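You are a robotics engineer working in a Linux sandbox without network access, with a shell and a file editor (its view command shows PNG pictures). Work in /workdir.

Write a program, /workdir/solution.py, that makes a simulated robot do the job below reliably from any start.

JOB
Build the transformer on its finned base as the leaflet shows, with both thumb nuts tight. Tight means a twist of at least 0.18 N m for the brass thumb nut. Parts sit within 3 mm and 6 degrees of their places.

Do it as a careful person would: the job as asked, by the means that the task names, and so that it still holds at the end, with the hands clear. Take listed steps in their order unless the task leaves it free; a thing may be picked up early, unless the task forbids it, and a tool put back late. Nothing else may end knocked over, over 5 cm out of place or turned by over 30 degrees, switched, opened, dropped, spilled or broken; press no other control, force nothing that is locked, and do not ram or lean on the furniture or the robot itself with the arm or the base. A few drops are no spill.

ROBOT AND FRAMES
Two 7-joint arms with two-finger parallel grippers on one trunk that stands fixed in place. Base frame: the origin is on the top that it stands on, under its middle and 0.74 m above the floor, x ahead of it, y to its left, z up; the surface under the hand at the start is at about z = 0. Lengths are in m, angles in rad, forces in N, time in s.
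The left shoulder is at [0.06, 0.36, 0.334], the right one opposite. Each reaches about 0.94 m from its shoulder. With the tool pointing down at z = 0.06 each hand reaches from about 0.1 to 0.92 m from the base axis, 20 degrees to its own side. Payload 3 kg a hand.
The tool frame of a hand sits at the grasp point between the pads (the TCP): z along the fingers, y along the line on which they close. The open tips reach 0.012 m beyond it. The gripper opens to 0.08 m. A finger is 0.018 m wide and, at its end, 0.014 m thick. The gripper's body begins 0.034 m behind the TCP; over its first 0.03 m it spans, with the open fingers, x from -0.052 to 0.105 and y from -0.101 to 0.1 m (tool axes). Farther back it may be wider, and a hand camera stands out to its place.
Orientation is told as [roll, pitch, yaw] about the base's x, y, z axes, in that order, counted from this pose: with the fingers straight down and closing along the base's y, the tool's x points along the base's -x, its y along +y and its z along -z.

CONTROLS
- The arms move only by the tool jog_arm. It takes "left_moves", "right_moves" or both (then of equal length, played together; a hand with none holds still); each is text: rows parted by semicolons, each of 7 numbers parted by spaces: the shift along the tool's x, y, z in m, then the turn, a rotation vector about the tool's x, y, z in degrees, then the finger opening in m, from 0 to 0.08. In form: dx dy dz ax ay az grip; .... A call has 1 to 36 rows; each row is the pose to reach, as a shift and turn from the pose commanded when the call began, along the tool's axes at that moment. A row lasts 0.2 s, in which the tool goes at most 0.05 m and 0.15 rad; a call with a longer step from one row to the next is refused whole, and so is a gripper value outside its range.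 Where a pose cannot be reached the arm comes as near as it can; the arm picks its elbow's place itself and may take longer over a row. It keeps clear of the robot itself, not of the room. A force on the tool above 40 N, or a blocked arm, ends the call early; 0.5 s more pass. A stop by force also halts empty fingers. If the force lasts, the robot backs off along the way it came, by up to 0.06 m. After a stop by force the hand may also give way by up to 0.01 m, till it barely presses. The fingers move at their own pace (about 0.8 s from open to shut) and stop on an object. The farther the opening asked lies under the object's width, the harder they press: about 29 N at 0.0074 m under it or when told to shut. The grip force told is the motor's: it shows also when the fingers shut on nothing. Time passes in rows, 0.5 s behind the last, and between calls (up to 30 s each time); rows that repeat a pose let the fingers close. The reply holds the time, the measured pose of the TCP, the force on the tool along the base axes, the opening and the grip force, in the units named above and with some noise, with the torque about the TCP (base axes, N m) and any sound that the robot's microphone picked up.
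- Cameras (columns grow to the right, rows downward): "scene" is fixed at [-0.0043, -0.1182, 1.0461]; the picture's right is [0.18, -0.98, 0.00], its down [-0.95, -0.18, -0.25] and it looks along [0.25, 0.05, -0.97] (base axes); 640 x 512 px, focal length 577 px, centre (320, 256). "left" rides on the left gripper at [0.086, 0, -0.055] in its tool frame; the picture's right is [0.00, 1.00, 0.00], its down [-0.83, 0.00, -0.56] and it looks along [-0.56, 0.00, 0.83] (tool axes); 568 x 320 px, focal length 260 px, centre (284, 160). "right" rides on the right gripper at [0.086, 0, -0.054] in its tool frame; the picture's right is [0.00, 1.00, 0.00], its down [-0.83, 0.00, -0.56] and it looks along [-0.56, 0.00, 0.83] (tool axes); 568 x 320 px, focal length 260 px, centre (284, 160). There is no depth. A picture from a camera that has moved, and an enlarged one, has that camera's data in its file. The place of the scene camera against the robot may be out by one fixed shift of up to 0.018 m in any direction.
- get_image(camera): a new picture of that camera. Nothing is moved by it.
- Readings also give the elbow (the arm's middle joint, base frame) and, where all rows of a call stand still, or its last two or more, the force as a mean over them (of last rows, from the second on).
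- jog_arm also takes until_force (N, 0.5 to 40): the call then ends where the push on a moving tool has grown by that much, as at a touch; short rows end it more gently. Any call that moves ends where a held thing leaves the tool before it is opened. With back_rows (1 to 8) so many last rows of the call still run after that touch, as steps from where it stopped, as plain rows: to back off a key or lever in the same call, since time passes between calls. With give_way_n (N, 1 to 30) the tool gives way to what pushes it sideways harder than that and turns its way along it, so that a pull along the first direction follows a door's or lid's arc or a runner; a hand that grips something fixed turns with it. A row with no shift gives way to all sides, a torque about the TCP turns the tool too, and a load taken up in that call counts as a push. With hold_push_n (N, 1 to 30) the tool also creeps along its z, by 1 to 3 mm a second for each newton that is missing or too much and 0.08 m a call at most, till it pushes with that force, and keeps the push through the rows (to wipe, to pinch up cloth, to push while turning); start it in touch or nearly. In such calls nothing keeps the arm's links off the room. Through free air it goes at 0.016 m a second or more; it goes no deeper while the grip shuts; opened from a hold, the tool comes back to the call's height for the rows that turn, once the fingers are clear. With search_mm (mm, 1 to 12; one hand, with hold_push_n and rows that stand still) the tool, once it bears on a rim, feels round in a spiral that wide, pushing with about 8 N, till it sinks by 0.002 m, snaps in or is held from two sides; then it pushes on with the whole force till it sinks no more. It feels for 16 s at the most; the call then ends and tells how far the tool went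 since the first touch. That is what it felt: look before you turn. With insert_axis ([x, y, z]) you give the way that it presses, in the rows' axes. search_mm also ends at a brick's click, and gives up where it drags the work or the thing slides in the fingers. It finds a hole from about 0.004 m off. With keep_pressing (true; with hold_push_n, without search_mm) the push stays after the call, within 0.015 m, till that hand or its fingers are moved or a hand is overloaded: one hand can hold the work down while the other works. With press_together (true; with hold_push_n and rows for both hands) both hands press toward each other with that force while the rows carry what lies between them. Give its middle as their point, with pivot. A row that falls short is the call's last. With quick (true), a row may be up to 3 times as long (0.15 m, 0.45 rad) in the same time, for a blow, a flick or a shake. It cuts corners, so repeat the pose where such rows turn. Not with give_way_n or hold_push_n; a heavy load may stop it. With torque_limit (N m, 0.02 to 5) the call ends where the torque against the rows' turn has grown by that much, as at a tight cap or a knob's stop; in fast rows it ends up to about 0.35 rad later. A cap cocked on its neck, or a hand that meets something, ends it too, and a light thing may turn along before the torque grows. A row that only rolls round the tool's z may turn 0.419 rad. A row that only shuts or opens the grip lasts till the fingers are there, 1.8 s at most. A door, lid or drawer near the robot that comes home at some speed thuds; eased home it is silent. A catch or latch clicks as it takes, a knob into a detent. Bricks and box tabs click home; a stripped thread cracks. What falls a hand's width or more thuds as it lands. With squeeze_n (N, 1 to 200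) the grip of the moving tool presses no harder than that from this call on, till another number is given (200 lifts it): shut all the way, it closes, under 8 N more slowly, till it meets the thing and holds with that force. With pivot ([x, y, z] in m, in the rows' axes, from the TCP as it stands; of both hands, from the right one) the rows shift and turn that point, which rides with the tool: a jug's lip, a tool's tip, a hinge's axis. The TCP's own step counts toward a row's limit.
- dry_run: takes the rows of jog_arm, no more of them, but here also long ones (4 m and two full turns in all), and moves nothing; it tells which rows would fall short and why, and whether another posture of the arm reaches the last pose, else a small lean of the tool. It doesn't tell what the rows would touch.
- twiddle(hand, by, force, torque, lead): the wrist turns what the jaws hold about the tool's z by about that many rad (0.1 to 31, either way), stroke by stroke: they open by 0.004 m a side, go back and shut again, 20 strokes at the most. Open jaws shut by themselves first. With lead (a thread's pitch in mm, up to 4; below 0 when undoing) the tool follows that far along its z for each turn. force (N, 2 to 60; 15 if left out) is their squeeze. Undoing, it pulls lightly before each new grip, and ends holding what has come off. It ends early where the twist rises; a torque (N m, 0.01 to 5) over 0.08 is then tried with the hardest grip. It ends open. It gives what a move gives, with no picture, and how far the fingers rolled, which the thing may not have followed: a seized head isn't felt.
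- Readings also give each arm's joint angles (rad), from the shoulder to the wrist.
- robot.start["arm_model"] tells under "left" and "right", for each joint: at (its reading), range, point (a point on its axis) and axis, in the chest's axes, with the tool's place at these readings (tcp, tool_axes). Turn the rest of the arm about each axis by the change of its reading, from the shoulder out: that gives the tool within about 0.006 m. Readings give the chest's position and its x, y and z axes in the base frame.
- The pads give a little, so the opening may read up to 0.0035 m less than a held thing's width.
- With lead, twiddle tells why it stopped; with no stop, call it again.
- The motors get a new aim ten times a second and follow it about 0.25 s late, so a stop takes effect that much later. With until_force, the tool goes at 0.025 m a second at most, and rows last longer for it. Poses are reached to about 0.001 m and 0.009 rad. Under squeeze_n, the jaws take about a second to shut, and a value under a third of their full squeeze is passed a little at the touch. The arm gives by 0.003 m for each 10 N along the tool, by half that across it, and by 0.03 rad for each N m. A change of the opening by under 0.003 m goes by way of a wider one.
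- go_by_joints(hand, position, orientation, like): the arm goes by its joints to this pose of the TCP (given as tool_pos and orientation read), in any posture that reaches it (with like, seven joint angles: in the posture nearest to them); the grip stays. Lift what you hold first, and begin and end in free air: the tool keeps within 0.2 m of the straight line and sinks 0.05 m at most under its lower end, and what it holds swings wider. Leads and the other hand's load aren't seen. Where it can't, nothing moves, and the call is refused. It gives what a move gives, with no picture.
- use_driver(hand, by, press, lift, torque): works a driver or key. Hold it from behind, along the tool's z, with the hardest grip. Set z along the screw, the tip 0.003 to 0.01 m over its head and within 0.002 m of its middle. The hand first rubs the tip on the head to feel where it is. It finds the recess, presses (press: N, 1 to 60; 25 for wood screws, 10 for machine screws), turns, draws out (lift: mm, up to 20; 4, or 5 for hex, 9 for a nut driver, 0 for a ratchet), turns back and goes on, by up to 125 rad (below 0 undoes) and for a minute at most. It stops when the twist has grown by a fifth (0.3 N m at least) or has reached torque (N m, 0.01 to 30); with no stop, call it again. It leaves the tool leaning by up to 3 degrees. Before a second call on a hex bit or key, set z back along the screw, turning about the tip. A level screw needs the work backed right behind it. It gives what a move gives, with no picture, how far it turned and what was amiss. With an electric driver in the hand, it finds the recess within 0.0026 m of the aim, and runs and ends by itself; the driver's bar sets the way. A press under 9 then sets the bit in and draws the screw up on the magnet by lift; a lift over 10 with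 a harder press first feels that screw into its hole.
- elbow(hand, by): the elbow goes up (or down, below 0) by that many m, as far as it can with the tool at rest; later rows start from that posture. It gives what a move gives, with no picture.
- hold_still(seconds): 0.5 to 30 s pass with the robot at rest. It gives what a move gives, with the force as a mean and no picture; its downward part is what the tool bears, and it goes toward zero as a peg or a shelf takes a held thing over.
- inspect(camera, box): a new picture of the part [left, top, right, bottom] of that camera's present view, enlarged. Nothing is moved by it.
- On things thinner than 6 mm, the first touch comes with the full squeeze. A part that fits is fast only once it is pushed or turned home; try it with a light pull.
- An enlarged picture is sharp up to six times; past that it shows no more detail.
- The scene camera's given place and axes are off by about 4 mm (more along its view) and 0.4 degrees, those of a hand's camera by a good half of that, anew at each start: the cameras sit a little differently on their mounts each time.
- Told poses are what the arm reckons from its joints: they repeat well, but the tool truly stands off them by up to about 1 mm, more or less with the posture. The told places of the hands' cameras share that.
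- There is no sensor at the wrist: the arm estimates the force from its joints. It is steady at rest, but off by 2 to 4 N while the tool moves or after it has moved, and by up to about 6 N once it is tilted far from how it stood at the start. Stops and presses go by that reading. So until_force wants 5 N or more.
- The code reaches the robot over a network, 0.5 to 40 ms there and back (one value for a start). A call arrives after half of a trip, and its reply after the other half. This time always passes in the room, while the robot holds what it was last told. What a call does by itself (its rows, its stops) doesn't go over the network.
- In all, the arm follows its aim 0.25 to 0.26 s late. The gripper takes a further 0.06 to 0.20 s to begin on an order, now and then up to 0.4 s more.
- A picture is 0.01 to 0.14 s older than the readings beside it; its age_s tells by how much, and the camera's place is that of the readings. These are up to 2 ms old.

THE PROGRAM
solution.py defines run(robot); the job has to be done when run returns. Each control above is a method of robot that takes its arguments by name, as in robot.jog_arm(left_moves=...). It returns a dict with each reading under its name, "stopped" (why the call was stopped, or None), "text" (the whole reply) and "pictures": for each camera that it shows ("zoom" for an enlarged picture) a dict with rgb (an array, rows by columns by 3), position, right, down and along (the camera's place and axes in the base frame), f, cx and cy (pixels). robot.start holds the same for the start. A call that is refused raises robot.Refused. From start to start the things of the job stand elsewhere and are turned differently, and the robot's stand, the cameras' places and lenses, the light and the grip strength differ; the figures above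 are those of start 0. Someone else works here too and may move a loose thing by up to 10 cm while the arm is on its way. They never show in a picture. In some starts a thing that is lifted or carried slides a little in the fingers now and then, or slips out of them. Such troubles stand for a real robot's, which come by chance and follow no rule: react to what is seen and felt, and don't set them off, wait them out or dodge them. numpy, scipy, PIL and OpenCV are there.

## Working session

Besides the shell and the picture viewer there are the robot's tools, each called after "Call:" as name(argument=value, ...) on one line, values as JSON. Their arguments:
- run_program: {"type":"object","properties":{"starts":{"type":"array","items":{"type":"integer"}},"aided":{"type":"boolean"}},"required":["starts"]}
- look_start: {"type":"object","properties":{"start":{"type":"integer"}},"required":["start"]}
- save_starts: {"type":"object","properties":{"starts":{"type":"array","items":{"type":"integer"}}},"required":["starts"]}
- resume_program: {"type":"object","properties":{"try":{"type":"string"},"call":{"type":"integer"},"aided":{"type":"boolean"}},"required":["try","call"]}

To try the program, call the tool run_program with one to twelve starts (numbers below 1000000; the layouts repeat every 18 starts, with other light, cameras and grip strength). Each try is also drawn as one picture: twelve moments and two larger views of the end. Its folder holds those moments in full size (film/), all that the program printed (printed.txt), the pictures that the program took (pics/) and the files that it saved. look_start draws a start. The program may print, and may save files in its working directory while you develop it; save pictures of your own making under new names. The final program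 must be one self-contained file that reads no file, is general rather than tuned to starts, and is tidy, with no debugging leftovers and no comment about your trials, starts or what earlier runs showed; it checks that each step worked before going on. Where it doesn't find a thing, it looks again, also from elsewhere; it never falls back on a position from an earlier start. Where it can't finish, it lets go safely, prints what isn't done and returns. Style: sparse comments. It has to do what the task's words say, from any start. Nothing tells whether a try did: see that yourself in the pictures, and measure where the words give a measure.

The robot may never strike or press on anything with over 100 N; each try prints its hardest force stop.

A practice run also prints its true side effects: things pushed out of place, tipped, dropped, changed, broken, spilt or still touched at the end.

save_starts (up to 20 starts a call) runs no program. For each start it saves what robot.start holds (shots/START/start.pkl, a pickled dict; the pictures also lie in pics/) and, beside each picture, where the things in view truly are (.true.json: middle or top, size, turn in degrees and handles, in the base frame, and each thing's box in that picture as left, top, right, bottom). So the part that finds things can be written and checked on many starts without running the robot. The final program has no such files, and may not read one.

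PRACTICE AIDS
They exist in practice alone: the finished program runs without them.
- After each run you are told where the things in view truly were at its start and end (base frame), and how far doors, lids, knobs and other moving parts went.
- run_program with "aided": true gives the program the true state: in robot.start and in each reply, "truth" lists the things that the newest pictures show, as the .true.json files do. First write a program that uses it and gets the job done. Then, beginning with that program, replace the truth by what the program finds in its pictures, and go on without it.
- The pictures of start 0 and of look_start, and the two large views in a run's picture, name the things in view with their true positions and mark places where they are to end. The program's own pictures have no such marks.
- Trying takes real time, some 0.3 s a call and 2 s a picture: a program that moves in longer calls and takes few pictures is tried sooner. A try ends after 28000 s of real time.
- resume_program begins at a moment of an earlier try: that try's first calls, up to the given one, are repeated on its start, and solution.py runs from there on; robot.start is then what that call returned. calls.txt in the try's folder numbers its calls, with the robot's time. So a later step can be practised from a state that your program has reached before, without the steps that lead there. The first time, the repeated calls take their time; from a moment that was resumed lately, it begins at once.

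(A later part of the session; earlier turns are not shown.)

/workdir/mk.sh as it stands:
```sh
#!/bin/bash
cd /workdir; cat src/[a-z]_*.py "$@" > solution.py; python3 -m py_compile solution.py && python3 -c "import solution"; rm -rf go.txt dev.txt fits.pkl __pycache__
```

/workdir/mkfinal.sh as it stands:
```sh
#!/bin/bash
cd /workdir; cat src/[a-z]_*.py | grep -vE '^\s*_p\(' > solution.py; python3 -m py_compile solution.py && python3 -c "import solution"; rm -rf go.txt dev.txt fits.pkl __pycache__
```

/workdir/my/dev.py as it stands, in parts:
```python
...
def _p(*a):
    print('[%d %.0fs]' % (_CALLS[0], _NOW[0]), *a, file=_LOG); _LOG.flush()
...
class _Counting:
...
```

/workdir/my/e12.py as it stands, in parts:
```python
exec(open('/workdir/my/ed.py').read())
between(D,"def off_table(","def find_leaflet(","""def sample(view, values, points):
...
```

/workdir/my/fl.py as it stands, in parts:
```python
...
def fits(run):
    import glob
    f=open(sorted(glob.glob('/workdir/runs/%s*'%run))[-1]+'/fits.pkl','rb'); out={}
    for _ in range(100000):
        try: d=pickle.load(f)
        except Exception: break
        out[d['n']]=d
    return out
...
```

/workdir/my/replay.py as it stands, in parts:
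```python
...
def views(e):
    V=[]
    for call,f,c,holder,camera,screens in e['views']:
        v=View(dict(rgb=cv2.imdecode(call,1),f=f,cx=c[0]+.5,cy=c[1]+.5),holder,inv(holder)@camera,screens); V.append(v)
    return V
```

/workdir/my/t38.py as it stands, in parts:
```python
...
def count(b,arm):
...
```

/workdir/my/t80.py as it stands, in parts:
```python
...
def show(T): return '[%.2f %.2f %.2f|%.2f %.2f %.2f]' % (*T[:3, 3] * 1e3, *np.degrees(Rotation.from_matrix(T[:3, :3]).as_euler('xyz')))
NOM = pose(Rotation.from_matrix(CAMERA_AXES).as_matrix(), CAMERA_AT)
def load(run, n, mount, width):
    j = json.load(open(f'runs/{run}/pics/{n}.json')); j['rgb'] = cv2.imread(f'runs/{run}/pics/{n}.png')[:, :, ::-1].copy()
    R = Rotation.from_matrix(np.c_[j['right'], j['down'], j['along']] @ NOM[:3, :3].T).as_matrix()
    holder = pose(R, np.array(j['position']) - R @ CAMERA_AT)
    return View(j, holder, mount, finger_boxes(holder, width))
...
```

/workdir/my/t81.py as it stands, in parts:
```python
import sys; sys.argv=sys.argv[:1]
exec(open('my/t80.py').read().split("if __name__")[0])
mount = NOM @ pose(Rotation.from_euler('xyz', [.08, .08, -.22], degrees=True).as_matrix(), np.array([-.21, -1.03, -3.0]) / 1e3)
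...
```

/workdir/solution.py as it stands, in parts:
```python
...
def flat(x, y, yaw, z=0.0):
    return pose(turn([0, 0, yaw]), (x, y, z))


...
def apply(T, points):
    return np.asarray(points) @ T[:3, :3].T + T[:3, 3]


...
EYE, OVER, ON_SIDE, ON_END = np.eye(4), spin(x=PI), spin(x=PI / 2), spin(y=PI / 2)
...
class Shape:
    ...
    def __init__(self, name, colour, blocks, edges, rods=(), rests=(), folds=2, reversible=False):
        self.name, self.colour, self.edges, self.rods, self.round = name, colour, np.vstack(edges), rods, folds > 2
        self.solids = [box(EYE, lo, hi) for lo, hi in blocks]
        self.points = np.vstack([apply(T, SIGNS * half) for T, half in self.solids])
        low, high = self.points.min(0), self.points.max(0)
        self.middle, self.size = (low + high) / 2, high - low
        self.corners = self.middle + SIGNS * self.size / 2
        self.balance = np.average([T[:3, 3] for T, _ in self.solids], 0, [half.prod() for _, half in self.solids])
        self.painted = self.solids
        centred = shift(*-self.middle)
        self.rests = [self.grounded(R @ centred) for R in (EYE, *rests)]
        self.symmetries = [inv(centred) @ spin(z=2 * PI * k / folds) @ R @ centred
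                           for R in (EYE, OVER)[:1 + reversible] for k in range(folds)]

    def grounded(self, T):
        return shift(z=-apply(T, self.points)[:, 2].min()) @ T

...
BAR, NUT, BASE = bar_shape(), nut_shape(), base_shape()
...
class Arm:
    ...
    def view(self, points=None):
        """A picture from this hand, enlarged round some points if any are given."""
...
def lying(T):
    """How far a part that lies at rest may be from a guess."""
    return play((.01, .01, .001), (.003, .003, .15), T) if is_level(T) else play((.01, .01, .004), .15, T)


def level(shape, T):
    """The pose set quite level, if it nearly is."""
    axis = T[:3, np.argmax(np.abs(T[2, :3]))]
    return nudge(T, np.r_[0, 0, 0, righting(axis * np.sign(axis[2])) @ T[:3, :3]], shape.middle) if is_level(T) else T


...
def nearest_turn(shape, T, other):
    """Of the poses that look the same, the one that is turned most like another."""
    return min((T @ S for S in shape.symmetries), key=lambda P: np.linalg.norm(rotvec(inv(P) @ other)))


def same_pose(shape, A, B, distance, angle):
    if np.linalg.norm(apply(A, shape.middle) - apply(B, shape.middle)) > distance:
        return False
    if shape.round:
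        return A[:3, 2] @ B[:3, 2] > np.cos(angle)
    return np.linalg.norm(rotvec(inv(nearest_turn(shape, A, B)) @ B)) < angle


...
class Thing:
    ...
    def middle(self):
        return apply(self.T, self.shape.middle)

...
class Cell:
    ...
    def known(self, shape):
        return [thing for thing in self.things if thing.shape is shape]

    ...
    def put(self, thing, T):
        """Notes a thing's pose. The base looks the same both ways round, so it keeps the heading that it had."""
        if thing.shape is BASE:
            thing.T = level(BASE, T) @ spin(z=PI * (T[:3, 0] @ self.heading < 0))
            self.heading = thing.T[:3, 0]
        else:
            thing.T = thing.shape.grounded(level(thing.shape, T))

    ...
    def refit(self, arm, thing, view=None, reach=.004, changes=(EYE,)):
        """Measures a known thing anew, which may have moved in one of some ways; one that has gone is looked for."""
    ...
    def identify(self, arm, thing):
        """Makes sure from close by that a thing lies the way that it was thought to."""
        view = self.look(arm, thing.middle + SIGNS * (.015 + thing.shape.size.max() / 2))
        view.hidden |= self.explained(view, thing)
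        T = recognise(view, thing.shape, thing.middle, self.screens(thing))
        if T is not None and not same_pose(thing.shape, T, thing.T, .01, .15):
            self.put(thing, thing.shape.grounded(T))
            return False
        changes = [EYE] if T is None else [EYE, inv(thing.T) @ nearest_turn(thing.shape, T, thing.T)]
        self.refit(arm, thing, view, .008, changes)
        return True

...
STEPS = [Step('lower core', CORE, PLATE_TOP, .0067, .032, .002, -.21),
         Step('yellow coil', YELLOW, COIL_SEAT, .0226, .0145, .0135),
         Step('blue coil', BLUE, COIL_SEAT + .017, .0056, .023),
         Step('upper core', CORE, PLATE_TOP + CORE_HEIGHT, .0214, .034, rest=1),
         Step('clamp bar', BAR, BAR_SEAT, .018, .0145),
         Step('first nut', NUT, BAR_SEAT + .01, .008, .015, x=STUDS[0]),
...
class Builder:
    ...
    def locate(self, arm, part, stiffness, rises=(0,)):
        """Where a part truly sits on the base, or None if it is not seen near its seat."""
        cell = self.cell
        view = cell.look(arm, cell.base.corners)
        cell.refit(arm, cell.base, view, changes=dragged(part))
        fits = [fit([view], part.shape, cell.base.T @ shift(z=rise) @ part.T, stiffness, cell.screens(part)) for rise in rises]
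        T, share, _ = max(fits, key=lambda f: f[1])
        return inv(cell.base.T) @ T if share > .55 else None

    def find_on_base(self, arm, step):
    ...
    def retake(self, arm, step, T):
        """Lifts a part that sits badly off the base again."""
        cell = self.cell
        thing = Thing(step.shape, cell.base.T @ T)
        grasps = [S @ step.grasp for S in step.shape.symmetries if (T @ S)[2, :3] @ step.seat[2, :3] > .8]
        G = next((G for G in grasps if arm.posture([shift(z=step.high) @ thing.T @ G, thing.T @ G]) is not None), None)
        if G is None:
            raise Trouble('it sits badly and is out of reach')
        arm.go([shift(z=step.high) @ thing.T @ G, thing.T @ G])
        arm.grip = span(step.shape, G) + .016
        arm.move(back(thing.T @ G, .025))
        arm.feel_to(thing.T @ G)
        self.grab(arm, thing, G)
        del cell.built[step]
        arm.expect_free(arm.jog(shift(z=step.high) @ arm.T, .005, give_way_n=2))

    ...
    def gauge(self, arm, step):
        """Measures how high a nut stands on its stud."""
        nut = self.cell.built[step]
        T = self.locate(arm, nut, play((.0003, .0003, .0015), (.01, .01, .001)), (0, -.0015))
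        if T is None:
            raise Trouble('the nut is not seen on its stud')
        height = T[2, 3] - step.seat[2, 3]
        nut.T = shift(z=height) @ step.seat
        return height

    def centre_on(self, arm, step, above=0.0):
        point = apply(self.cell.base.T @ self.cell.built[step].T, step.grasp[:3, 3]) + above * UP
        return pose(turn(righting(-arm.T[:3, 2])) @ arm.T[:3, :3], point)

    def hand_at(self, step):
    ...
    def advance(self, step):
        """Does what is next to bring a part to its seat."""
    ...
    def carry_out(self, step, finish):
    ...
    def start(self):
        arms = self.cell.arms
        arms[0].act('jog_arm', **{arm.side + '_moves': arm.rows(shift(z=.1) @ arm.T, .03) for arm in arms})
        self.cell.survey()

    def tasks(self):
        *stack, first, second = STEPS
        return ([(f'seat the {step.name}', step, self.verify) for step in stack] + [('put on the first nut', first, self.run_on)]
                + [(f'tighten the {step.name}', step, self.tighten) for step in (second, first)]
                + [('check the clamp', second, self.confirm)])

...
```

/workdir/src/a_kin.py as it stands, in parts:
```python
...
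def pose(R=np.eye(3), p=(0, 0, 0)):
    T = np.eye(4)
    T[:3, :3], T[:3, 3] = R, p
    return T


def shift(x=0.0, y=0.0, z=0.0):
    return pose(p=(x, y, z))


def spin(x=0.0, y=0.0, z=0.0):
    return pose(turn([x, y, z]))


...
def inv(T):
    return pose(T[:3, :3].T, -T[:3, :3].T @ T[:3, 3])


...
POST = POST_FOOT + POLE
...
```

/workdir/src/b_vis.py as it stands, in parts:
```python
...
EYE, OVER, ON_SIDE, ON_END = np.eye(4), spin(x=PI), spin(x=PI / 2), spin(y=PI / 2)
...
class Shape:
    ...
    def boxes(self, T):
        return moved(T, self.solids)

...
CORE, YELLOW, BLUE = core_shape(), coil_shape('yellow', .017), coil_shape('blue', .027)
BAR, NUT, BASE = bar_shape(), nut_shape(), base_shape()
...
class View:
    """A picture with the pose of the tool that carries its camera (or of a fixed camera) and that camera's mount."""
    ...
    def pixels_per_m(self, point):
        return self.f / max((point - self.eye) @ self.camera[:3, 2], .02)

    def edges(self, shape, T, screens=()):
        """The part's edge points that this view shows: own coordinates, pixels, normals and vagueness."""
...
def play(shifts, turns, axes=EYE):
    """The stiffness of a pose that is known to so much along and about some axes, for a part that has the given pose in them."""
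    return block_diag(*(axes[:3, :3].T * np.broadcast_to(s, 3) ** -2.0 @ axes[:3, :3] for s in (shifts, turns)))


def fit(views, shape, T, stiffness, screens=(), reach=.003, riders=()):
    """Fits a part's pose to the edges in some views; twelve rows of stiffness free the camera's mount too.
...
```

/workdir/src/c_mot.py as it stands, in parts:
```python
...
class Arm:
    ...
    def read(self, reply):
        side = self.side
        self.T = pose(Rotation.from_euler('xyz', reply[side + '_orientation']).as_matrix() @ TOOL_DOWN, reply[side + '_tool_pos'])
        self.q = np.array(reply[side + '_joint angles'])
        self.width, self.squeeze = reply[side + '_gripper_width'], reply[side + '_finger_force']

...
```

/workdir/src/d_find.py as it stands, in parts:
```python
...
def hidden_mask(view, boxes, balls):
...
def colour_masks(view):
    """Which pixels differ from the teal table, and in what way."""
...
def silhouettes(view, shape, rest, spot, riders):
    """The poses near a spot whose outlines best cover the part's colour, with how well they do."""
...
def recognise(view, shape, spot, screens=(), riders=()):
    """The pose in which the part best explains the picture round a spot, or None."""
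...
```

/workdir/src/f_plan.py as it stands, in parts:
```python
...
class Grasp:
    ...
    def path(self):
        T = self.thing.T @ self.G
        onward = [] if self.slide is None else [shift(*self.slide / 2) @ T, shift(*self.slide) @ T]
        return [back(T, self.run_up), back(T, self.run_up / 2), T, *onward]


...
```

View /workdir/my/v279b.png

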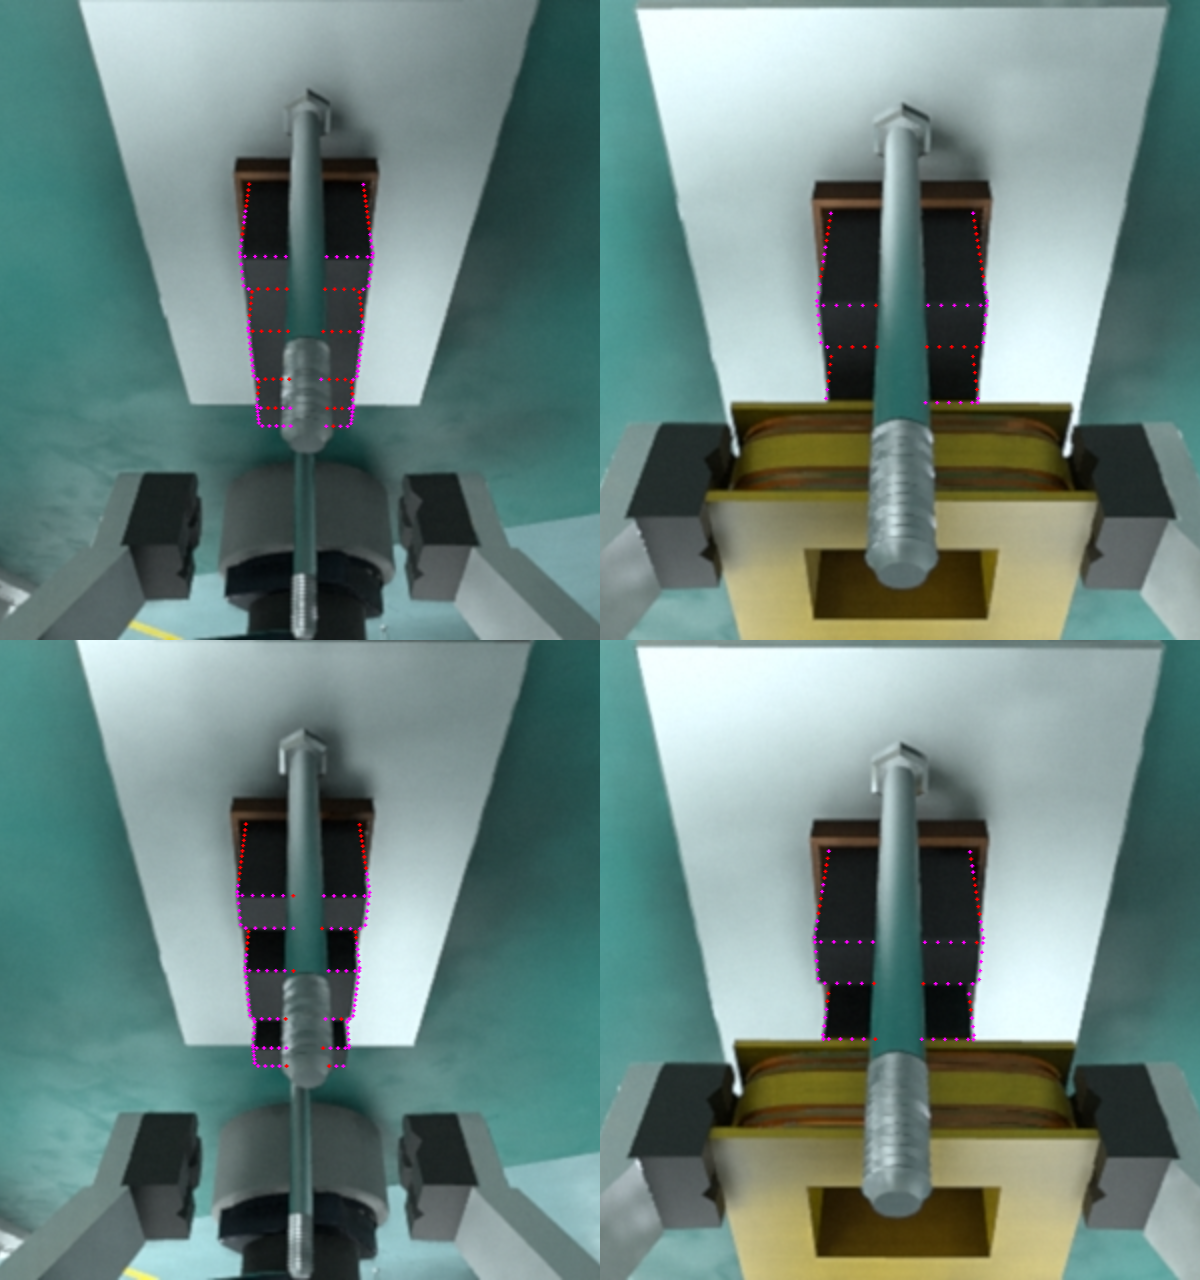

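```bash
cd /workdir && sed -n 792,966p my/final_060.py; cat my/t73.py; python3 - <<'E'
import cv2, numpy as np
ims=[]
for r,names in (('061_start279',['014_zoom','015_zoom','045_zoom','047_zoom','053_zoom','059_zoom']),('062_start279',['014_zoom','015_zoom','045_zoom'])):
  for n in names:
    im=cv2.imread(f'runs/{r}/pics/'+n+'.png')
    im=cv2.resize(im,(426,240),interpolation=cv2.INTER_AREA); cv2.putText(im,r[:3]+' '+n,(5,20),0,.6,(0,0,255),2); ims.append(im)
cv2.imwrite('my/v279c.png',np.vstack([np.hstack(ims[i:i+3]) for i in (0,3,6)]))
E
```

```text
# ---------------------------------------------------------------- finding things on the table

LEAFLET_WIDTH, LEAFLET_DEPTH, LEAFLET_HEIGHT, LEAFLET_SLOPE = 0.42, 0.193, 0.265, PI / 3
DUCT_DEPTH, DUCT_BOTTOM = 0.03, 0.08


def leaflet_boxes(T):
    """The leaflet's frame has its origin in the middle of its front foot, and x pointing under it."""
    half, length = LEAFLET_WIDTH / 2, LEAFLET_HEIGHT / np.sin(LEAFLET_SLOPE)
    return [box(T @ spin(y=-LEAFLET_SLOPE), (0, -half, -.004), (length, half, 0)),
            box(T, (0, -half, 0), (LEAFLET_DEPTH, half, .003)),
            box(T, (.14, -half, 0), (LEAFLET_DEPTH, half, .24)), box(T, (.07, -half, 0), (.14, half, .12))]


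def draw(mask, view, boxes, origin=0.0, scale=1.0):
    for T, half in boxes:
        uv = (view.project(apply(T, SIGNS * half)) - origin) * scale
        cv2.fillConvexPoly(mask, cv2.convexHull(np.clip(uv * 16, -1e6, 1e6).astype(np.int32)), 1, shift=4)
    return mask


def hidden_mask(view, boxes, balls):
    mask = draw(np.zeros(view.rgb.shape[:2], np.uint8), view, view.screens + list(boxes))
    for centre, radius in zip(*balls):
        if (centre - view.eye) @ view.camera[:3, 2] > radius + .02:
            across = unit(np.cross(centre - view.eye, view.camera[:3, 0]))
            a = np.linspace(0, 2 * PI, 16)[:, None]
            rim = centre + radius * (np.cos(a) * across + np.sin(a) * unit(np.cross(centre - view.eye, across)))
            cv2.fillConvexPoly(mask, cv2.convexHull(np.clip(view.project(rim), -1e5, 1e5).astype(np.int32)), 1)
    return cv2.dilate(mask, np.ones((5, 5))) > 0


def colour_masks(view):
    """Which pixels differ from the teal table, and in what way."""
    red, green, blue = np.log(view.image + 8).transpose(2, 0, 1)
    teal, cool = green - red, blue - green
    table = (teal > .25) & (cool < .1)
    level, cast, light = (np.median(c[table]) for c in (teal, cool, green)) if table.mean() > .1 else (.6, -.06, 5.0)
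    masks = {'blue': cool > cast + .17, 'red': teal < -.5}
    masks['any'] = (teal < .42 * level) | masks['blue'] | (cool < cast - .25)
    masks['yellow'] = (cool < cast - .22) & ~masks['red']
    plain = masks['any'] & (np.abs(cool - cast) < .17) & (teal > -.25)
    masks['grey'] = plain & (green < light + .1)
    masks['brass'] = masks['yellow'] | (plain & (green > light + .2))
    return masks


def sample(view, values, points):
    """The values of a picture at some points of the room; NaN where the view does not show them."""
    values = np.where(view.hidden, np.nan, values).astype(np.float32)
    return cv2.remap(values, view.project(points).astype(np.float32), None, cv2.INTER_LINEAR, borderValue=np.nan)


def find_leaflet(views):
    """Looks for a straight front foot of the leaflet's width, with table before it and beside it."""
    along = np.linspace(-1, 1, 22)[:, None] * [0, LEAFLET_WIDTH / 2 - .003, 0]
    slope = np.array([np.cos(LEAFLET_SLOPE), 0, np.sin(LEAFLET_SLOPE)])
    beside = [(0, s * (LEAFLET_WIDTH / 2 + d), 0) for s in (-1, 1) for d in (.005, .012, .025)]
    points = np.vstack([along + .007 * slope, along + .03 * slope, along - [.005, 0, 0], along - [.02, 0, 0], beside])
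    sign = np.r_[np.ones(44), -np.ones(50)]
    best, score = np.array([.5, .05, 0]), 0
    for span, step in (((.2, .42, .6), (.012, .03, .06)), ((.02, .04, .08), (.004, .008, .016)), ((.005, .01, .02), (.001, .002, .005))):
        grid = np.stack(np.meshgrid(*(b + np.arange(-s, s + d / 2, d) for b, s, d in zip(best, span, step))), -1).reshape(-1, 3)
        c, s = np.cos(grid[:, 2:]), np.sin(grid[:, 2:])
        world = np.stack([grid[:, :1] + c * points[:, 0] - s * points[:, 1], grid[:, 1:2] + s * points[:, 0] + c * points[:, 1],
                          0 * c + points[:, 2]], -1)
        votes = np.nansum([sample(view, 2 * view.colours['any'] - 1, world) for view in views], 0)
        scores = (np.tanh(votes) * sign).mean(1)
        best, score = grid[scores >= scores.max() - .002].mean(0), scores.max()
    return flat(*best) if score > .7 else None


def find_wall(views, leaflet):
    """How far ahead the back panel stands: where the table is seen to end, and no nearer than the leaflet's back."""
    rear = max(apply(leaflet, (LEAFLET_DEPTH, s * LEAFLET_WIDTH / 2, 0))[0] for s in (-1, 1))
    grid = np.stack(np.meshgrid(rear + np.arange(-.02, .25, .002), np.arange(-.7, .7, .01), [0], indexing='ij'), -1)[:, :, 0]
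    votes = 0
    for view in views:
        view.hidden |= hidden_mask(view, leaflet_boxes(leaflet), ((), ()))
        red, green, _ = np.log(view.image + 8).transpose(2, 0, 1)
        for d in np.array([(.004, 0, 0), (.02, 0, 0)]):
            fall = sample(view, green - red, grid - d) - sample(view, green - red, grid + d)
            votes = votes + np.nansum(np.clip(fall * 5 - .5, 0, 1), 1)
    return grid[np.argmax(votes > .85 * votes.max()), 0, 0] + .003 if votes.max() > 40 else rear + DUCT_DEPTH / 2


def spots(view, shape, explained):
    """Where blobs of the part's colour and of about its size lie on the table."""
    mask = (view.colours[shape.colour] & ~view.hidden & ~explained).astype(np.uint8)
    _, _, stats, centres = cv2.connectedComponentsWithStats(cv2.morphologyEx(mask, cv2.MORPH_OPEN, np.ones((2, 2))))
    found = []
    for area, centre in zip(stats[1:, 4], centres[1:]):
        point = view.ground(centre, min(shape.size[2], .03))
        ratio = area / view.pixels_per_m(point) ** 2 / (shape.size[0] * shape.size[1])
        if .2 < ratio < 5 and -.15 < point[0] < .75 and abs(point[1]) < .7:
            found.append((abs(np.log(ratio)), point))
    return [point for _, point in sorted(found, key=lambda f: f[0])]


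def is_level(T):
    return np.abs(T[2, :3]).max() > .997


def lying(T):
    """How far a part that lies at rest may be from a guess."""
    return play((.01, .01, .001), (.003, .003, .15), T) if is_level(T) else play((.01, .01, .004), .15, T)


def level(shape, T):
    """The pose set quite level, if it nearly is."""
    axis = T[:3, np.argmax(np.abs(T[2, :3]))]
    return nudge(T, np.r_[0, 0, 0, righting(axis * np.sign(axis[2])) @ T[:3, :3]], shape.middle) if is_level(T) else T


def silhouettes(view, shape, rest, spot, riders):
    """The poses near a spot whose outlines best cover the part's colour, with how well they do."""
    paint = np.where(view.colours[shape.colour], 1, np.where(view.colours['any'], .2, -1)) * ~view.hidden
    extent = np.linalg.norm(shape.size)
    scale = min(1.5, 44 / (extent * view.pixels_per_m(spot)))
    origin = view.project(spot)
    paint = cv2.GaussianBlur(paint.astype(np.float32), (0, 0), .4 / scale)
    window = cv2.warpAffine(paint, np.c_[np.eye(2) * scale, 56 - origin * scale], (113, 113))
    found = []
    for yaw in [0] if shape.round and abs(rest[2, 2]) > .99 else np.arange(0, 2 * PI, PI / 24):
        boxes = moved(flat(*spot[:2], yaw) @ rest, [*shape.painted, *riders])
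        mask = draw(np.zeros((81, 81), np.uint8), view, boxes, origin - 40 / scale, scale)
        _, cover, _, corner = cv2.minMaxLoc(cv2.matchTemplate(window, mask.astype(np.float32), cv2.TM_CCORR))
        x, y, _ = view.ground(origin + (np.array(corner) - 16) / scale, spot[2])
        found.append((cover, cover / max(mask.sum(), 1), flat(x, y, yaw) @ rest))
    return sorted(found, key=lambda f: -f[0])


def nearest_turn(shape, T, other):
    """Of the poses that look the same, the one that is turned most like another."""
    return min((T @ S for S in shape.symmetries), key=lambda P: np.linalg.norm(rotvec(inv(P) @ other)))


def same_pose(shape, A, B, distance, angle):
    if np.linalg.norm(apply(A, shape.middle) - apply(B, shape.middle)) > distance:
        return False
    if shape.round:
        return A[:3, 2] @ B[:3, 2] > np.cos(angle)
    return np.linalg.norm(rotvec(inv(nearest_turn(shape, A, B)) @ B)) < angle


def leanings(shape, T):
    """The ways in which a part may be propped up on one side."""
    axes = [T[:3, :3].T @ [np.cos(a), np.sin(a), 0] for a in np.arange(8) * PI / 4]
    return [shape.grounded(nudge(T, np.r_[0, 0, 0, .22 * axis], shape.middle)) for axis in axes]


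def recognise(view, shape, spot, screens=(), riders=()):
    """The pose in which the part best explains the picture round a spot, or None."""
    guesses = [silhouettes(view, shape, rest, spot, riders) for rest in shape.rests]
    widest, starts = max(g[0][0] for g in guesses), []
    for ranked in guesses:
        tried = []
        for cover, filled, T in ranked[:12]:
            if cover >= .8 * widest and filled >= .4 and len(tried) < 2 and not any(same_pose(shape, T, P, .01, .5) for P, _ in tried):
                tried.append((T, cover))
        starts += tried

    def rate(T, cover, *reaches):
        for reach in (*reaches, max(.004, shape.size.max() / 20)):
            T, share, _ = fit([view], shape, T, lying(T), screens, reach, riders)
        cells = view.edges(shape, T, screens)[1] / view.pixels_per_m(spot) / .003
        aloft = (T - shape.grounded(T))[2, 3]
        return len(np.unique(cells.round(), axis=0)) * (share - .4) * cover / (1 + (aloft / .008) ** 2), share, T

    fits = [f for f in (rate(T, cover) for T, cover in starts) if f[1] > .6]
    beside = shape is not BASE and box_distance(spot, screens) < shape.size.max() / 2
    if beside and all(share < .75 for _, share, _ in fits):
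        fits += [f for f in (rate(P, cover, .008) for T, cover in starts for P in leanings(shape, T)) if f[1] > .8]
    return max(fits, key=lambda f: f[0], default=(0, 0, None))[2]

exec(open('my/t14.py').read().split("def load")[0])
import re,glob
def mkview(t):
    png,f,centre,holder,camera,screens=t
    return View(dict(rgb=cv2.imdecode(png,1),f=f,cx=centre[0]+.5,cy=centre[1]+.5),holder,inv(holder)@camera,screens)
SH={s.name:s for s in STOCK}
def one(run):
    f=open(run+'/fits.pkl','rb'); out=[]; n=0
    while True:
        try: d=pickle.load(f)
        except Exception: break
        if d['who']!='recognise' or d['shape']=='base': continue
        sh=SH[d['shape']]
        if not ALL and box_distance(d['spot'],d['a'][0])>=sh.size.max()/2: continue
        v=mkview(d['views'][0]); v.hidden=cv2.imdecode(d['hidden'],0)>0; v.colours=colour_masks(v)
        t=time.time(); T=recognise(v,sh,d['spot'],*d['a']); old=d['r']; n+=1
        if (T is None)!=(old is None) or (T is not None and not same_pose(sh,T,old,.001,.02)) or (T is None and '254' in run):
            out.append('%s #%d %s: %s -> %s %s %.1fs'%(run[5:],d['n'],sh.name,old is not None and show(old),T is not None and show(T),'' if T is None else '%.2f'%fit([v],sh,T,lying(T),d['a'][0])[1],time.time()-t))
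    return out+['%s n=%d'%(run[5:],n)]*(n>0)
ALL=sys.argv[1]=='all'
if __name__=='__main__':
    from multiprocessing import Pool
    runs=[r for a in sys.argv[2:] for r in sorted(glob.glob('runs/'+a+'*')) if os.path.exists(r+'/fits.pkl')]
    with Pool(2) as p:
        for o in p.imap(one,runs):
            for l in o: print(l,flush=True)
```

View /workdir/my/v279c.png

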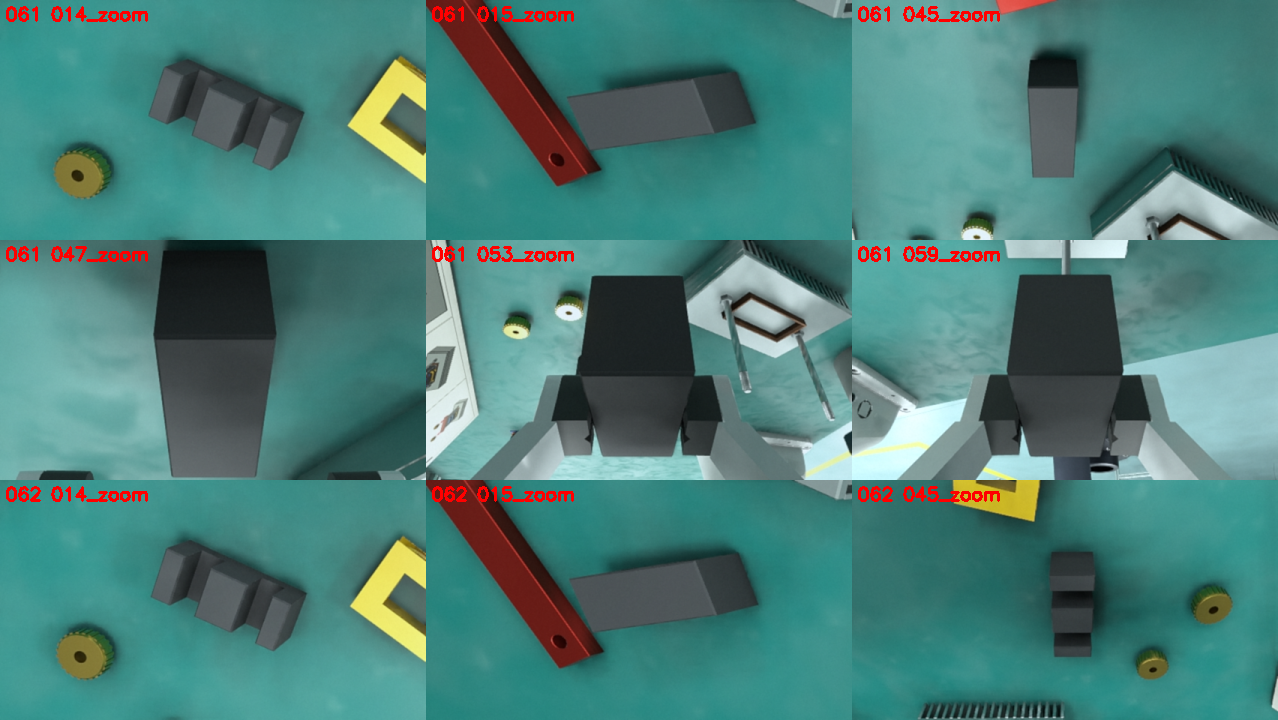

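```bash
cd /workdir && cat > my/t82.py <<'E'
import sys; sys.argv=sys.argv[:2]
exec(open('my/t80.py').read().split("if __name__")[0])
mount = NOM @ pose(Rotation.from_euler('xyz', [.08, .08, -.22], degrees=True).as_matrix(), np.array([-.21, -1.03, -3.0]) / 1e3)
_fit = S.fit
def fit2(views, shape, T, *a, **k):
    r = _fit(views, shape, T, *a, **k)
    v = views[0]
    cells = v.edges(shape, r[0], a[1])[1] / v.pixels_per_m(T[:3, 3]) / .003
    n = len(np.unique(cells.round(), axis=0))
    print('   ', show(r[0]), 'share %.2f cells %d score %.1f' % (r[1], n, n * (r[1] - .4)))
    return r
S.fit = fit2
for run, n, m, spot in (('061_start279', '015_zoom', NOM, (.32, -.18, .03)), ('062_start279', '015_zoom', NOM, (.32, -.18, .03)), ('061_start279', '045_zoom', mount, (.32, -.18, .016)), ('061_start279', '047_zoom', mount, (.32, -.18, .016)), ('062_start279', '045_zoom', mount, (.336, .029, .016))):
    v = load(run, n, m, .08); v.hidden = hidden_mask(v, [], ((), ())); v.colours = colour_masks(v)
    scr = POST + BAR.boxes(shift(.303, -.266) @ spin(z=np.radians(-159)))
    print(run, n, [round(silhouettes(v, CORE, rest, np.array(spot), ())[0][0]) for rest in CORE.rests])
    T = S.recognise(v, CORE, np.array(spot), scr)
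    print('  ->', T is not None and show(T))
E
python3 my/t82.py; ls -d runs/*/fits.pkl | wc -l; nproc
```

```text
061_start279 015_zoom [676, 672, 558, 646]
    [320.29 -179.12 -0.82|-0.11 -0.04 97.67] share 0.61 cells 136 score 29.1
    [320.12 -178.82 31.10|179.84 -0.09 97.62] share 0.72 cells 90 score 29.0
    [307.15 -183.33 14.34|89.87 0.17 97.59] share 0.41 cells 139 score 0.8
    [339.45 -179.04 14.39|90.00 -0.17 -82.52] share 0.48 cells 143 score 11.7
    [320.58 -179.54 32.56|89.35 89.98 -172.65] share 0.45 cells 125 score 6.1
    [316.29 -148.53 32.29|-85.60 89.92 -167.84] share 0.60 cells 91 score 18.3
  -> [320.12 -178.82 31.10|179.84 -0.09 97.62]
062_start279 015_zoom [675, 672, 562, 647]
    [320.28 -179.10 -0.61|-0.13 -0.01 97.61] share 0.64 cells 138 score 32.5
    [320.11 -178.79 31.34|179.88 -0.11 97.56] share 0.72 cells 98 score 31.1
    [307.17 -183.50 14.36|89.87 0.18 97.57] share 0.41 cells 137 score 1.4
    [334.15 -179.95 14.34|89.98 -0.17 -82.47] share 0.50 cells 136 score 13.9
    [320.75 -179.61 32.64|-85.02 89.94 13.28] share 0.49 cells 130 score 11.1
    [316.23 -148.53 32.48|67.95 90.00 -13.84] share 0.63 cells 89 score 20.3
  -> [320.28 -179.10 -0.61|-0.13 -0.01 97.61]
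061_start279 045_zoom [287, 274, 196, 278]
  -> False
061_start279 047_zoom [571, 567, 475, 522]
    [320.32 -180.51 0.44|-0.06 0.02 97.75] share 0.52 cells 118 score 14.4
    [320.06 -178.89 31.95|-180.00 0.18 97.74] share 0.74 cells 63 score 21.5
    [304.97 -175.47 13.50|90.06 0.04 97.70] share 0.28 cells 103 score -12.8
    [333.45 -175.29 17.11|90.07 0.18 -82.17] share 0.34 cells 111 score -6.4
    [316.70 -182.97 33.42|24.71 89.96 -49.84] share 0.19 cells 105 score -21.7
    [324.78 -212.74 33.11|-61.24 89.92 39.19] share 0.48 cells 48 score 3.9
  -> [320.06 -178.89 31.95|-180.00 0.18 97.74]
062_start279 045_zoom [538, 533, 455, 525]
    [335.26 28.62 -0.54|-0.01 0.08 64.49] share 0.94 cells 115 score 62.5
    [335.18 28.49 30.83|179.96 -0.01 64.48] share 0.81 cells 74 score 30.5
    [320.19 35.02 14.37|90.08 0.08 59.71] share 0.44 cells 106 score 4.6
    [349.73 20.86 14.28|90.05 -0.08 -110.82] share 0.38 cells 108 score -2.1
    [338.16 27.74 33.00|-14.62 89.98 55.16] share 0.23 cells 106 score -18.1
    [349.74 58.46 32.26|-166.65 89.97 72.97] share 0.37 cells 67 score -2.1
  -> [335.26 28.62 -0.54|-0.01 0.08 64.49]
162
2
```

```bash
cd /workdir && cat > my/t83.py <<'E'
import sys, pickle, glob, os; args = sys.argv[1:]; sys.argv=sys.argv[:1]
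exec(open('my/t80.py').read().split("if __name__")[0])
def mkview(t):
    png,f,centre,holder,camera,screens=t
    return View(dict(rgb=cv2.imdecode(png,1),f=f,cx=centre[0]+.5,cy=centre[1]+.5),holder,inv(holder)@camera,screens)
FLIP = shift(*CORE.middle) @ OVER @ shift(*-CORE.middle)
def one(run):
    f=open(run+'/fits.pkl','rb'); out=[]; last=None
    while True:
        try: d=pickle.load(f)
        except Exception: break
        if d['shape']!='core' or d['who'] not in ('better','locate'): continue
        key=d['views'][0][0].tobytes()[-200:]
        if key==last or d['r'][1]<.5: continue
        last=key; T=d['r'][0]
        if abs(T[2,2])<.99: continue
        v=mkview(d['views'][0]); res=[]
        for P in (T, T@FLIP):
            Q,s,_=fit([v],CORE,P,play(.001,.02),d['screens'],.002)
            cells=v.edges(CORE,Q,d['screens'])[1]/v.pixels_per_m(T[:3,3])/.003
            res+= [s,len(np.unique(cells.round(),axis=0))]
        out.append((run[5:],d['n'],d['who']+('%.3f'%d['a'][0] if d['who']=='better' else ''),T[2,2]>0,*res))
    return out
if __name__=='__main__':
    from multiprocessing import Pool
    runs=[r for a in args for r in sorted(glob.glob('runs/'+a+'*')) if os.path.exists(r+'/fits.pkl')]
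    with Pool(2) as p: R=[x for o in p.imap(one,runs) for x in o]
    pickle.dump(R,open('my/flip.pkl','wb'))
    for who in sorted({r[2] for r in R}):
        for up in (True,False):
            X=np.array([r[4:] for r in R if r[2]==who and r[3]==up])
            if not len(X): continue
            q=lambda x: np.percentile(x,[0,3,10,50,100])
            print(who,'legs up' if up else 'legs down',len(X),'share',q(X[:,0]),'flipped',q(X[:,2]),'diff',q(X[:,0]-X[:,2]),'score diff',q(X[:,1]*(X[:,0]-.4)-X[:,3]*(X[:,2]-.4)))
E
time OMP_NUM_THREADS=1 OPENBLAS_NUM_THREADS=1 timeout 200 python3 my/t83.py 047 048 053 055 056 058
```

```text
better0.004 legs up 67 share [0.83 0.86 0.89 0.92 1.  ] flipped [0.56 0.61 0.7  0.77 1.  ] diff [0.   0.05 0.08 0.15 0.4 ] score diff [16.63 19.78 21.74 27.58 68.31]
better0.004 legs down 62 share [0.68 0.84 0.89 0.98 1.  ] flipped [0.48 0.49 0.52 0.58 0.65] diff [0.16 0.23 0.34 0.39 0.51] score diff [ 7.71 16.38 18.64 22.48 46.94]
better0.008 legs up 81 share [0.83 0.86 0.89 0.92 1.  ] flipped [0.53 0.56 0.57 0.77 0.9 ] diff [0.07 0.08 0.1  0.15 0.36] score diff [23.97 25.77 27.96 31.07 59.19]
better0.008 legs down 77 share [0.72 0.79 0.83 0.92 1.  ] flipped [0.51 0.53 0.54 0.58 0.67] diff [0.19 0.22 0.26 0.34 0.41] score diff [ 8.69 11.81 13.3  18.12 42.98]
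locate legs up 72 share [0.74 0.77 0.78 0.83 0.89] flipped [0.63 0.63 0.65 0.71 0.82] diff [0.02 0.04 0.06 0.11 0.18] score diff [12.67 13.51 15.85 19.13 24.6 ]
locate legs down 69 share [0.79 0.8  0.84 0.89 0.97] flipped [0.5  0.52 0.54 0.57 0.63] diff [0.22 0.25 0.26 0.31 0.4 ] score diff [ 8.61 10.9  12.66 16.56 23.84]
real	0m29.031s
user	0m44.746s
sys	0m2.983s
```

```bash
cd /workdir && cat my/ed.py | head -20 && python3 - <<'EOF'
exec(open('my/ed.py').read())
import glob
def where(s): return [f for f in glob.glob('src/*.py') if s in open(f).read()][0]
def rep(old, new):
    f = where(old); t = open(f).read(); assert t.count(old) == 1, old; open(f, 'w').write(t.replace(old, new))
rep("""        self.rests = [self.grounded(R @ centred) for R in (EYE, *rests)]
""", """        self.rests = [self.grounded(R @ centred) for R in (EYE, *rests)]
        self.overturn = inv(centred) @ OVER @ centred
""")
rep('''def recognise(view, shape, spot, screens=(), riders=()):
''', '''def evidence(view, shape, T, share, screens):
    """Grows with the length of the edges that a picture bears out, and falls with those that it does not."""
    cells = view.edges(shape, T, screens)[1] / view.pixels_per_m(apply(T, shape.middle)) / .003
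    return len(np.unique(cells.round(), axis=0)) * (share - .4)


def upside_down(view, shape, T, screens):
    """Seen end on, a core has the same outline with its legs up or down; the edges within it tell which it is."""
    if shape is not CORE or abs(T[2, 2]) < .99:
        return False
    own, other = (fit([view], shape, P, play(.001, .02), screens, .002)[:2] for P in (T, T @ shape.overturn))
    return other[1] > .6 and evidence(view, shape, *other, screens) > evidence(view, shape, *own, screens) + 3


def recognise(view, shape, spot, screens=(), riders=()):
''')
rep('''        cells = view.edges(shape, T, screens)[1] / view.pixels_per_m(spot) / .003
        aloft = (T - shape.grounded(T))[2, 3]
        return len(np.unique(cells.round(), axis=0)) * (share - .4) * cover / (1 + (aloft / .008) ** 2), share, T
''', '''        aloft = (T - shape.grounded(T))[2, 3]
        return evidence(view, shape, T, share, screens) * cover / (1 + (aloft / .008) ** 2), share, T
''')
rep('''        if T is not None and not same_pose(thing.shape, T, thing.T, .01, .15):
            self.put(thing, thing.shape.grounded(T))
            return False
        changes = [EYE] if T is None else [EYE, inv(thing.T) @ nearest_turn(thing.shape, T, thing.T)]
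        self.refit(arm, thing, view, .008, changes)
''', '''        if T is None:
            self.refit(arm, thing, view, .008)
            T = thing.T
        if upside_down(view, thing.shape, T, self.screens(thing)):
            T = T @ thing.shape.overturn
        if not same_pose(thing.shape, T, thing.T, .01, .15):
            self.put(thing, thing.shape.grounded(T))
            return False
        self.refit(arm, thing, view, .008, [EYE, inv(thing.T) @ nearest_turn(thing.shape, T, thing.T)])
''')
rep('''        return inv(cell.base.T) @ T if share > .55 else None
''', '''        if upside_down(view, part.shape, T, cell.screens(part)):
            return inv(cell.base.T) @ T @ part.shape.overturn
        return inv(cell.base.T) @ T if share > .55 else None
''')
rep('''        grasps = [S @ step.grasp for S in step.shape.symmetries if (T @ S)[2, :3] @ step.seat[2, :3] > .8]
''', '''        turns = [F @ S for F in (EYE, step.shape.overturn) for S in step.shape.symmetries]
        grasps = [S @ step.grasp for S in turns if (T @ S)[2, :3] @ step.seat[2, :3] > .8]
''')
EOF
./mkfinal.sh; cp solution.py my/cand.py; diff my/final_060.py my/cand.py | grep -c '^[<>]'
cat > my/t84.py <<'E'
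import sys; sys.argv=['x','my/cand.py']
exec(open('my/t80.py').read().split("if __name__")[0])
mount = NOM @ pose(Rotation.from_euler('xyz', [.08, .08, -.22], degrees=True).as_matrix(), np.array([-.21, -1.03, -3.0]) / 1e3)
base = shift(.1923, -.0892) @ spin(z=np.radians(-25.2))
for run, n in (('061_start279', '069_left'), ('062_start279', '070_left')):
    v = load(run, n, mount, .041); scr = BASE.boxes(base) + POST
    T, s, _ = fit([v], CORE, base @ STEPS[0].seat, play(.003, .05), scr)
    print(run, n, s, upside_down(v, CORE, T, scr))
for run, n, T in (('061_start279', '045_zoom', flat(.3203, -.179, np.radians(97.6))), ('061_start279', '047_zoom', flat(.3203, -.179, np.radians(97.6))), ('062_start279', '045_zoom', flat(.335, .029, np.radians(64)))):
    v = load(run, n, mount, .08)
    T, s, _ = fit([v], CORE, T, lying(T), POST, .008); T = CORE.grounded(level(CORE, T))
    print(run, n, s, upside_down(v, CORE, T, POST))
E
python3 my/t84.py
cat > my/p12.py <<'E'

_ud = upside_down; _BLIND = [True]
_identify = Cell.identify
def _identify2(self, arm, thing):
    if _BLIND[0] and thing.shape is CORE:
        self.refit(arm, thing, None, .008); return True
    return _identify(self, arm, thing)
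Cell.identify = _identify2
def upside_down(*a):
    r = _ud(*a)
    if a[1] is CORE: _p('UPSIDE', r)
    return r
def run(robot):
    b = Builder(_Counting(robot)); c = b.cell
    try:
        b.start()
        right = [t for t in c.known(CORE) if t.T[2, 2] > 0]
        for t in c.known(CORE):
            if t.middle[1] == min(u.middle[1] for u in c.known(CORE)):
                if t.T[2, 2] < 0: c.put(t, t.T @ CORE.overturn)
            elif t.T[2, 2] > 0:
                c.put(t, t.T @ CORE.overturn)
        while STEPS[0] not in c.built:
            b.advance(STEPS[0])
        _BLIND[0] = False
        for name, step, finish in b.tasks()[:2]:
            b.carry_out(step, finish)
    except Trouble as e:
        print(e)
E
./mk.sh my/dev.py my/p12.py
```

```text
def sub(path, old, new, count=1):
    path='/workdir/src/'+path
    s = open(path).read()
    assert s.count(old) >= 1, (path, old)
    open(path, 'w').write(s.replace(old, new, count))
def between(path, a, b, new):
    path='/workdir/src/'+path
    s = open(path).read()
    i = s.index(a); j = s.index(b, i) if b else len(s)
    open(path, 'w').write(s[:i] + new + s[j:])
A,B,C,D,E,P,G='a_kin.py b_vis.py c_mot.py d_find.py e_cell.py f_plan.py g_job.py'.split()
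33
061_start279 069_left 0.5815602836879432 True
062_start279 070_left 0.7605633802816901 False
061_start279 045_zoom 0.558974358974359 True
061_start279 047_zoom 0.5064102564102564 True
062_start279 045_zoom 0.9487179487179487 False
```

Call:
run_program(starts=[279,264])

```text
start 279: the program ran to its end; ended at 354 s after 263 calls; force stops 0; side effects: none; picture: runs/063_start279/film.png
truly, at the start (base frame, m): transformer base middle [0.192, -0.089, 0.055], turned 155.0 degrees; ferrite core middle [0.336, 0.029, 0.016], turned 64.0 degrees; wound coil middle [0.341, 0.124, 0.009], turned -38.0 degrees; wound coil middle [0.452, 0.344, 0.014], turned -74.0 degrees; ferrite core middle [0.32, -0.18, 0.016], turned -82.0 degrees; clamp bar middle [0.303, -0.266, 0.005], turned -159.0 degrees; brass thumb nut middle [0.423, -0.016, 0.008], turned -18.0 degrees; brass thumb nut middle [0.369, -0.056, 0.008], turned 134.0 degrees; leaflet middle [0.584, 0.025, 0.133], turned -98.0 degrees
truly, at the end (base frame, m): transformer base middle [0.192, -0.088, 0.055], turned 155.0 degrees; ferrite core middle [0.336, 0.029, 0.016], turned 64.0 degrees; wound coil middle [0.193, -0.088, 0.045], turned 155.0 degrees; wound coil middle [0.452, 0.344, 0.014], turned -74.0 degrees; ferrite core middle [0.193, -0.088, 0.042], turned -25.0 degrees; clamp bar middle [0.303, -0.266, 0.005], turned -159.0 degrees; leaflet middle [0.584, 0.025, 0.133], turned -98.0 degrees
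lower core: it did not sit in its place
lower core: it did not sit in its place
lower core: the core is not where it was

start 264: the program ran to its end; ended at 281 s after 220 calls; force stops 0; side effects: none; picture: runs/063_start264/film.png
truly, at the start (base frame, m): transformer base middle [0.358, 0.022, 0.055], turned 97.0 degrees; ferrite core middle [0.252, -0.048, 0.016], turned -97.0 degrees; wound coil middle [0.299, 0.179, 0.009], turned -58.0 degrees; wound coil middle [0.244, 0.315, 0.014], turned -139.0 degrees; ferrite core middle [0.315, -0.182, 0.016], turned -116.0 degrees; clamp bar middle [0.303, -0.262, 0.005], turned -3.0 degrees; brass thumb nut middle [0.509, -0.195, 0.008], turned -13.0 degrees; brass thumb nut middle [0.356, -0.105, 0.008], turned -29.0 degrees; leaflet middle [0.568, 0.071, 0.133], turned -87.0 degrees
truly, at the end (base frame, m): transformer base middle [0.359, 0.021, 0.055], turned 98.0 degrees; ferrite core middle [0.252, -0.048, 0.016], turned -97.0 degrees; wound coil middle [0.358, 0.021, 0.045], turned -82.0 degrees; wound coil middle [0.244, 0.315, 0.014], turned -139.0 degrees; ferrite core middle [0.359, 0.021, 0.042], turned 98.0 degrees; clamp bar middle [0.303, -0.262, 0.005], turned -3.0 degrees; brass thumb nut middle [0.509, -0.195, 0.008], turned -13.0 degrees; brass thumb nut middle [0.356, -0.105, 0.008], turned -29.0 degrees; leaflet middle [0.568, 0.071, 0.133], turned -87.0 degrees
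lower core: it did not sit in its place
lower core: it did not sit in its place
```

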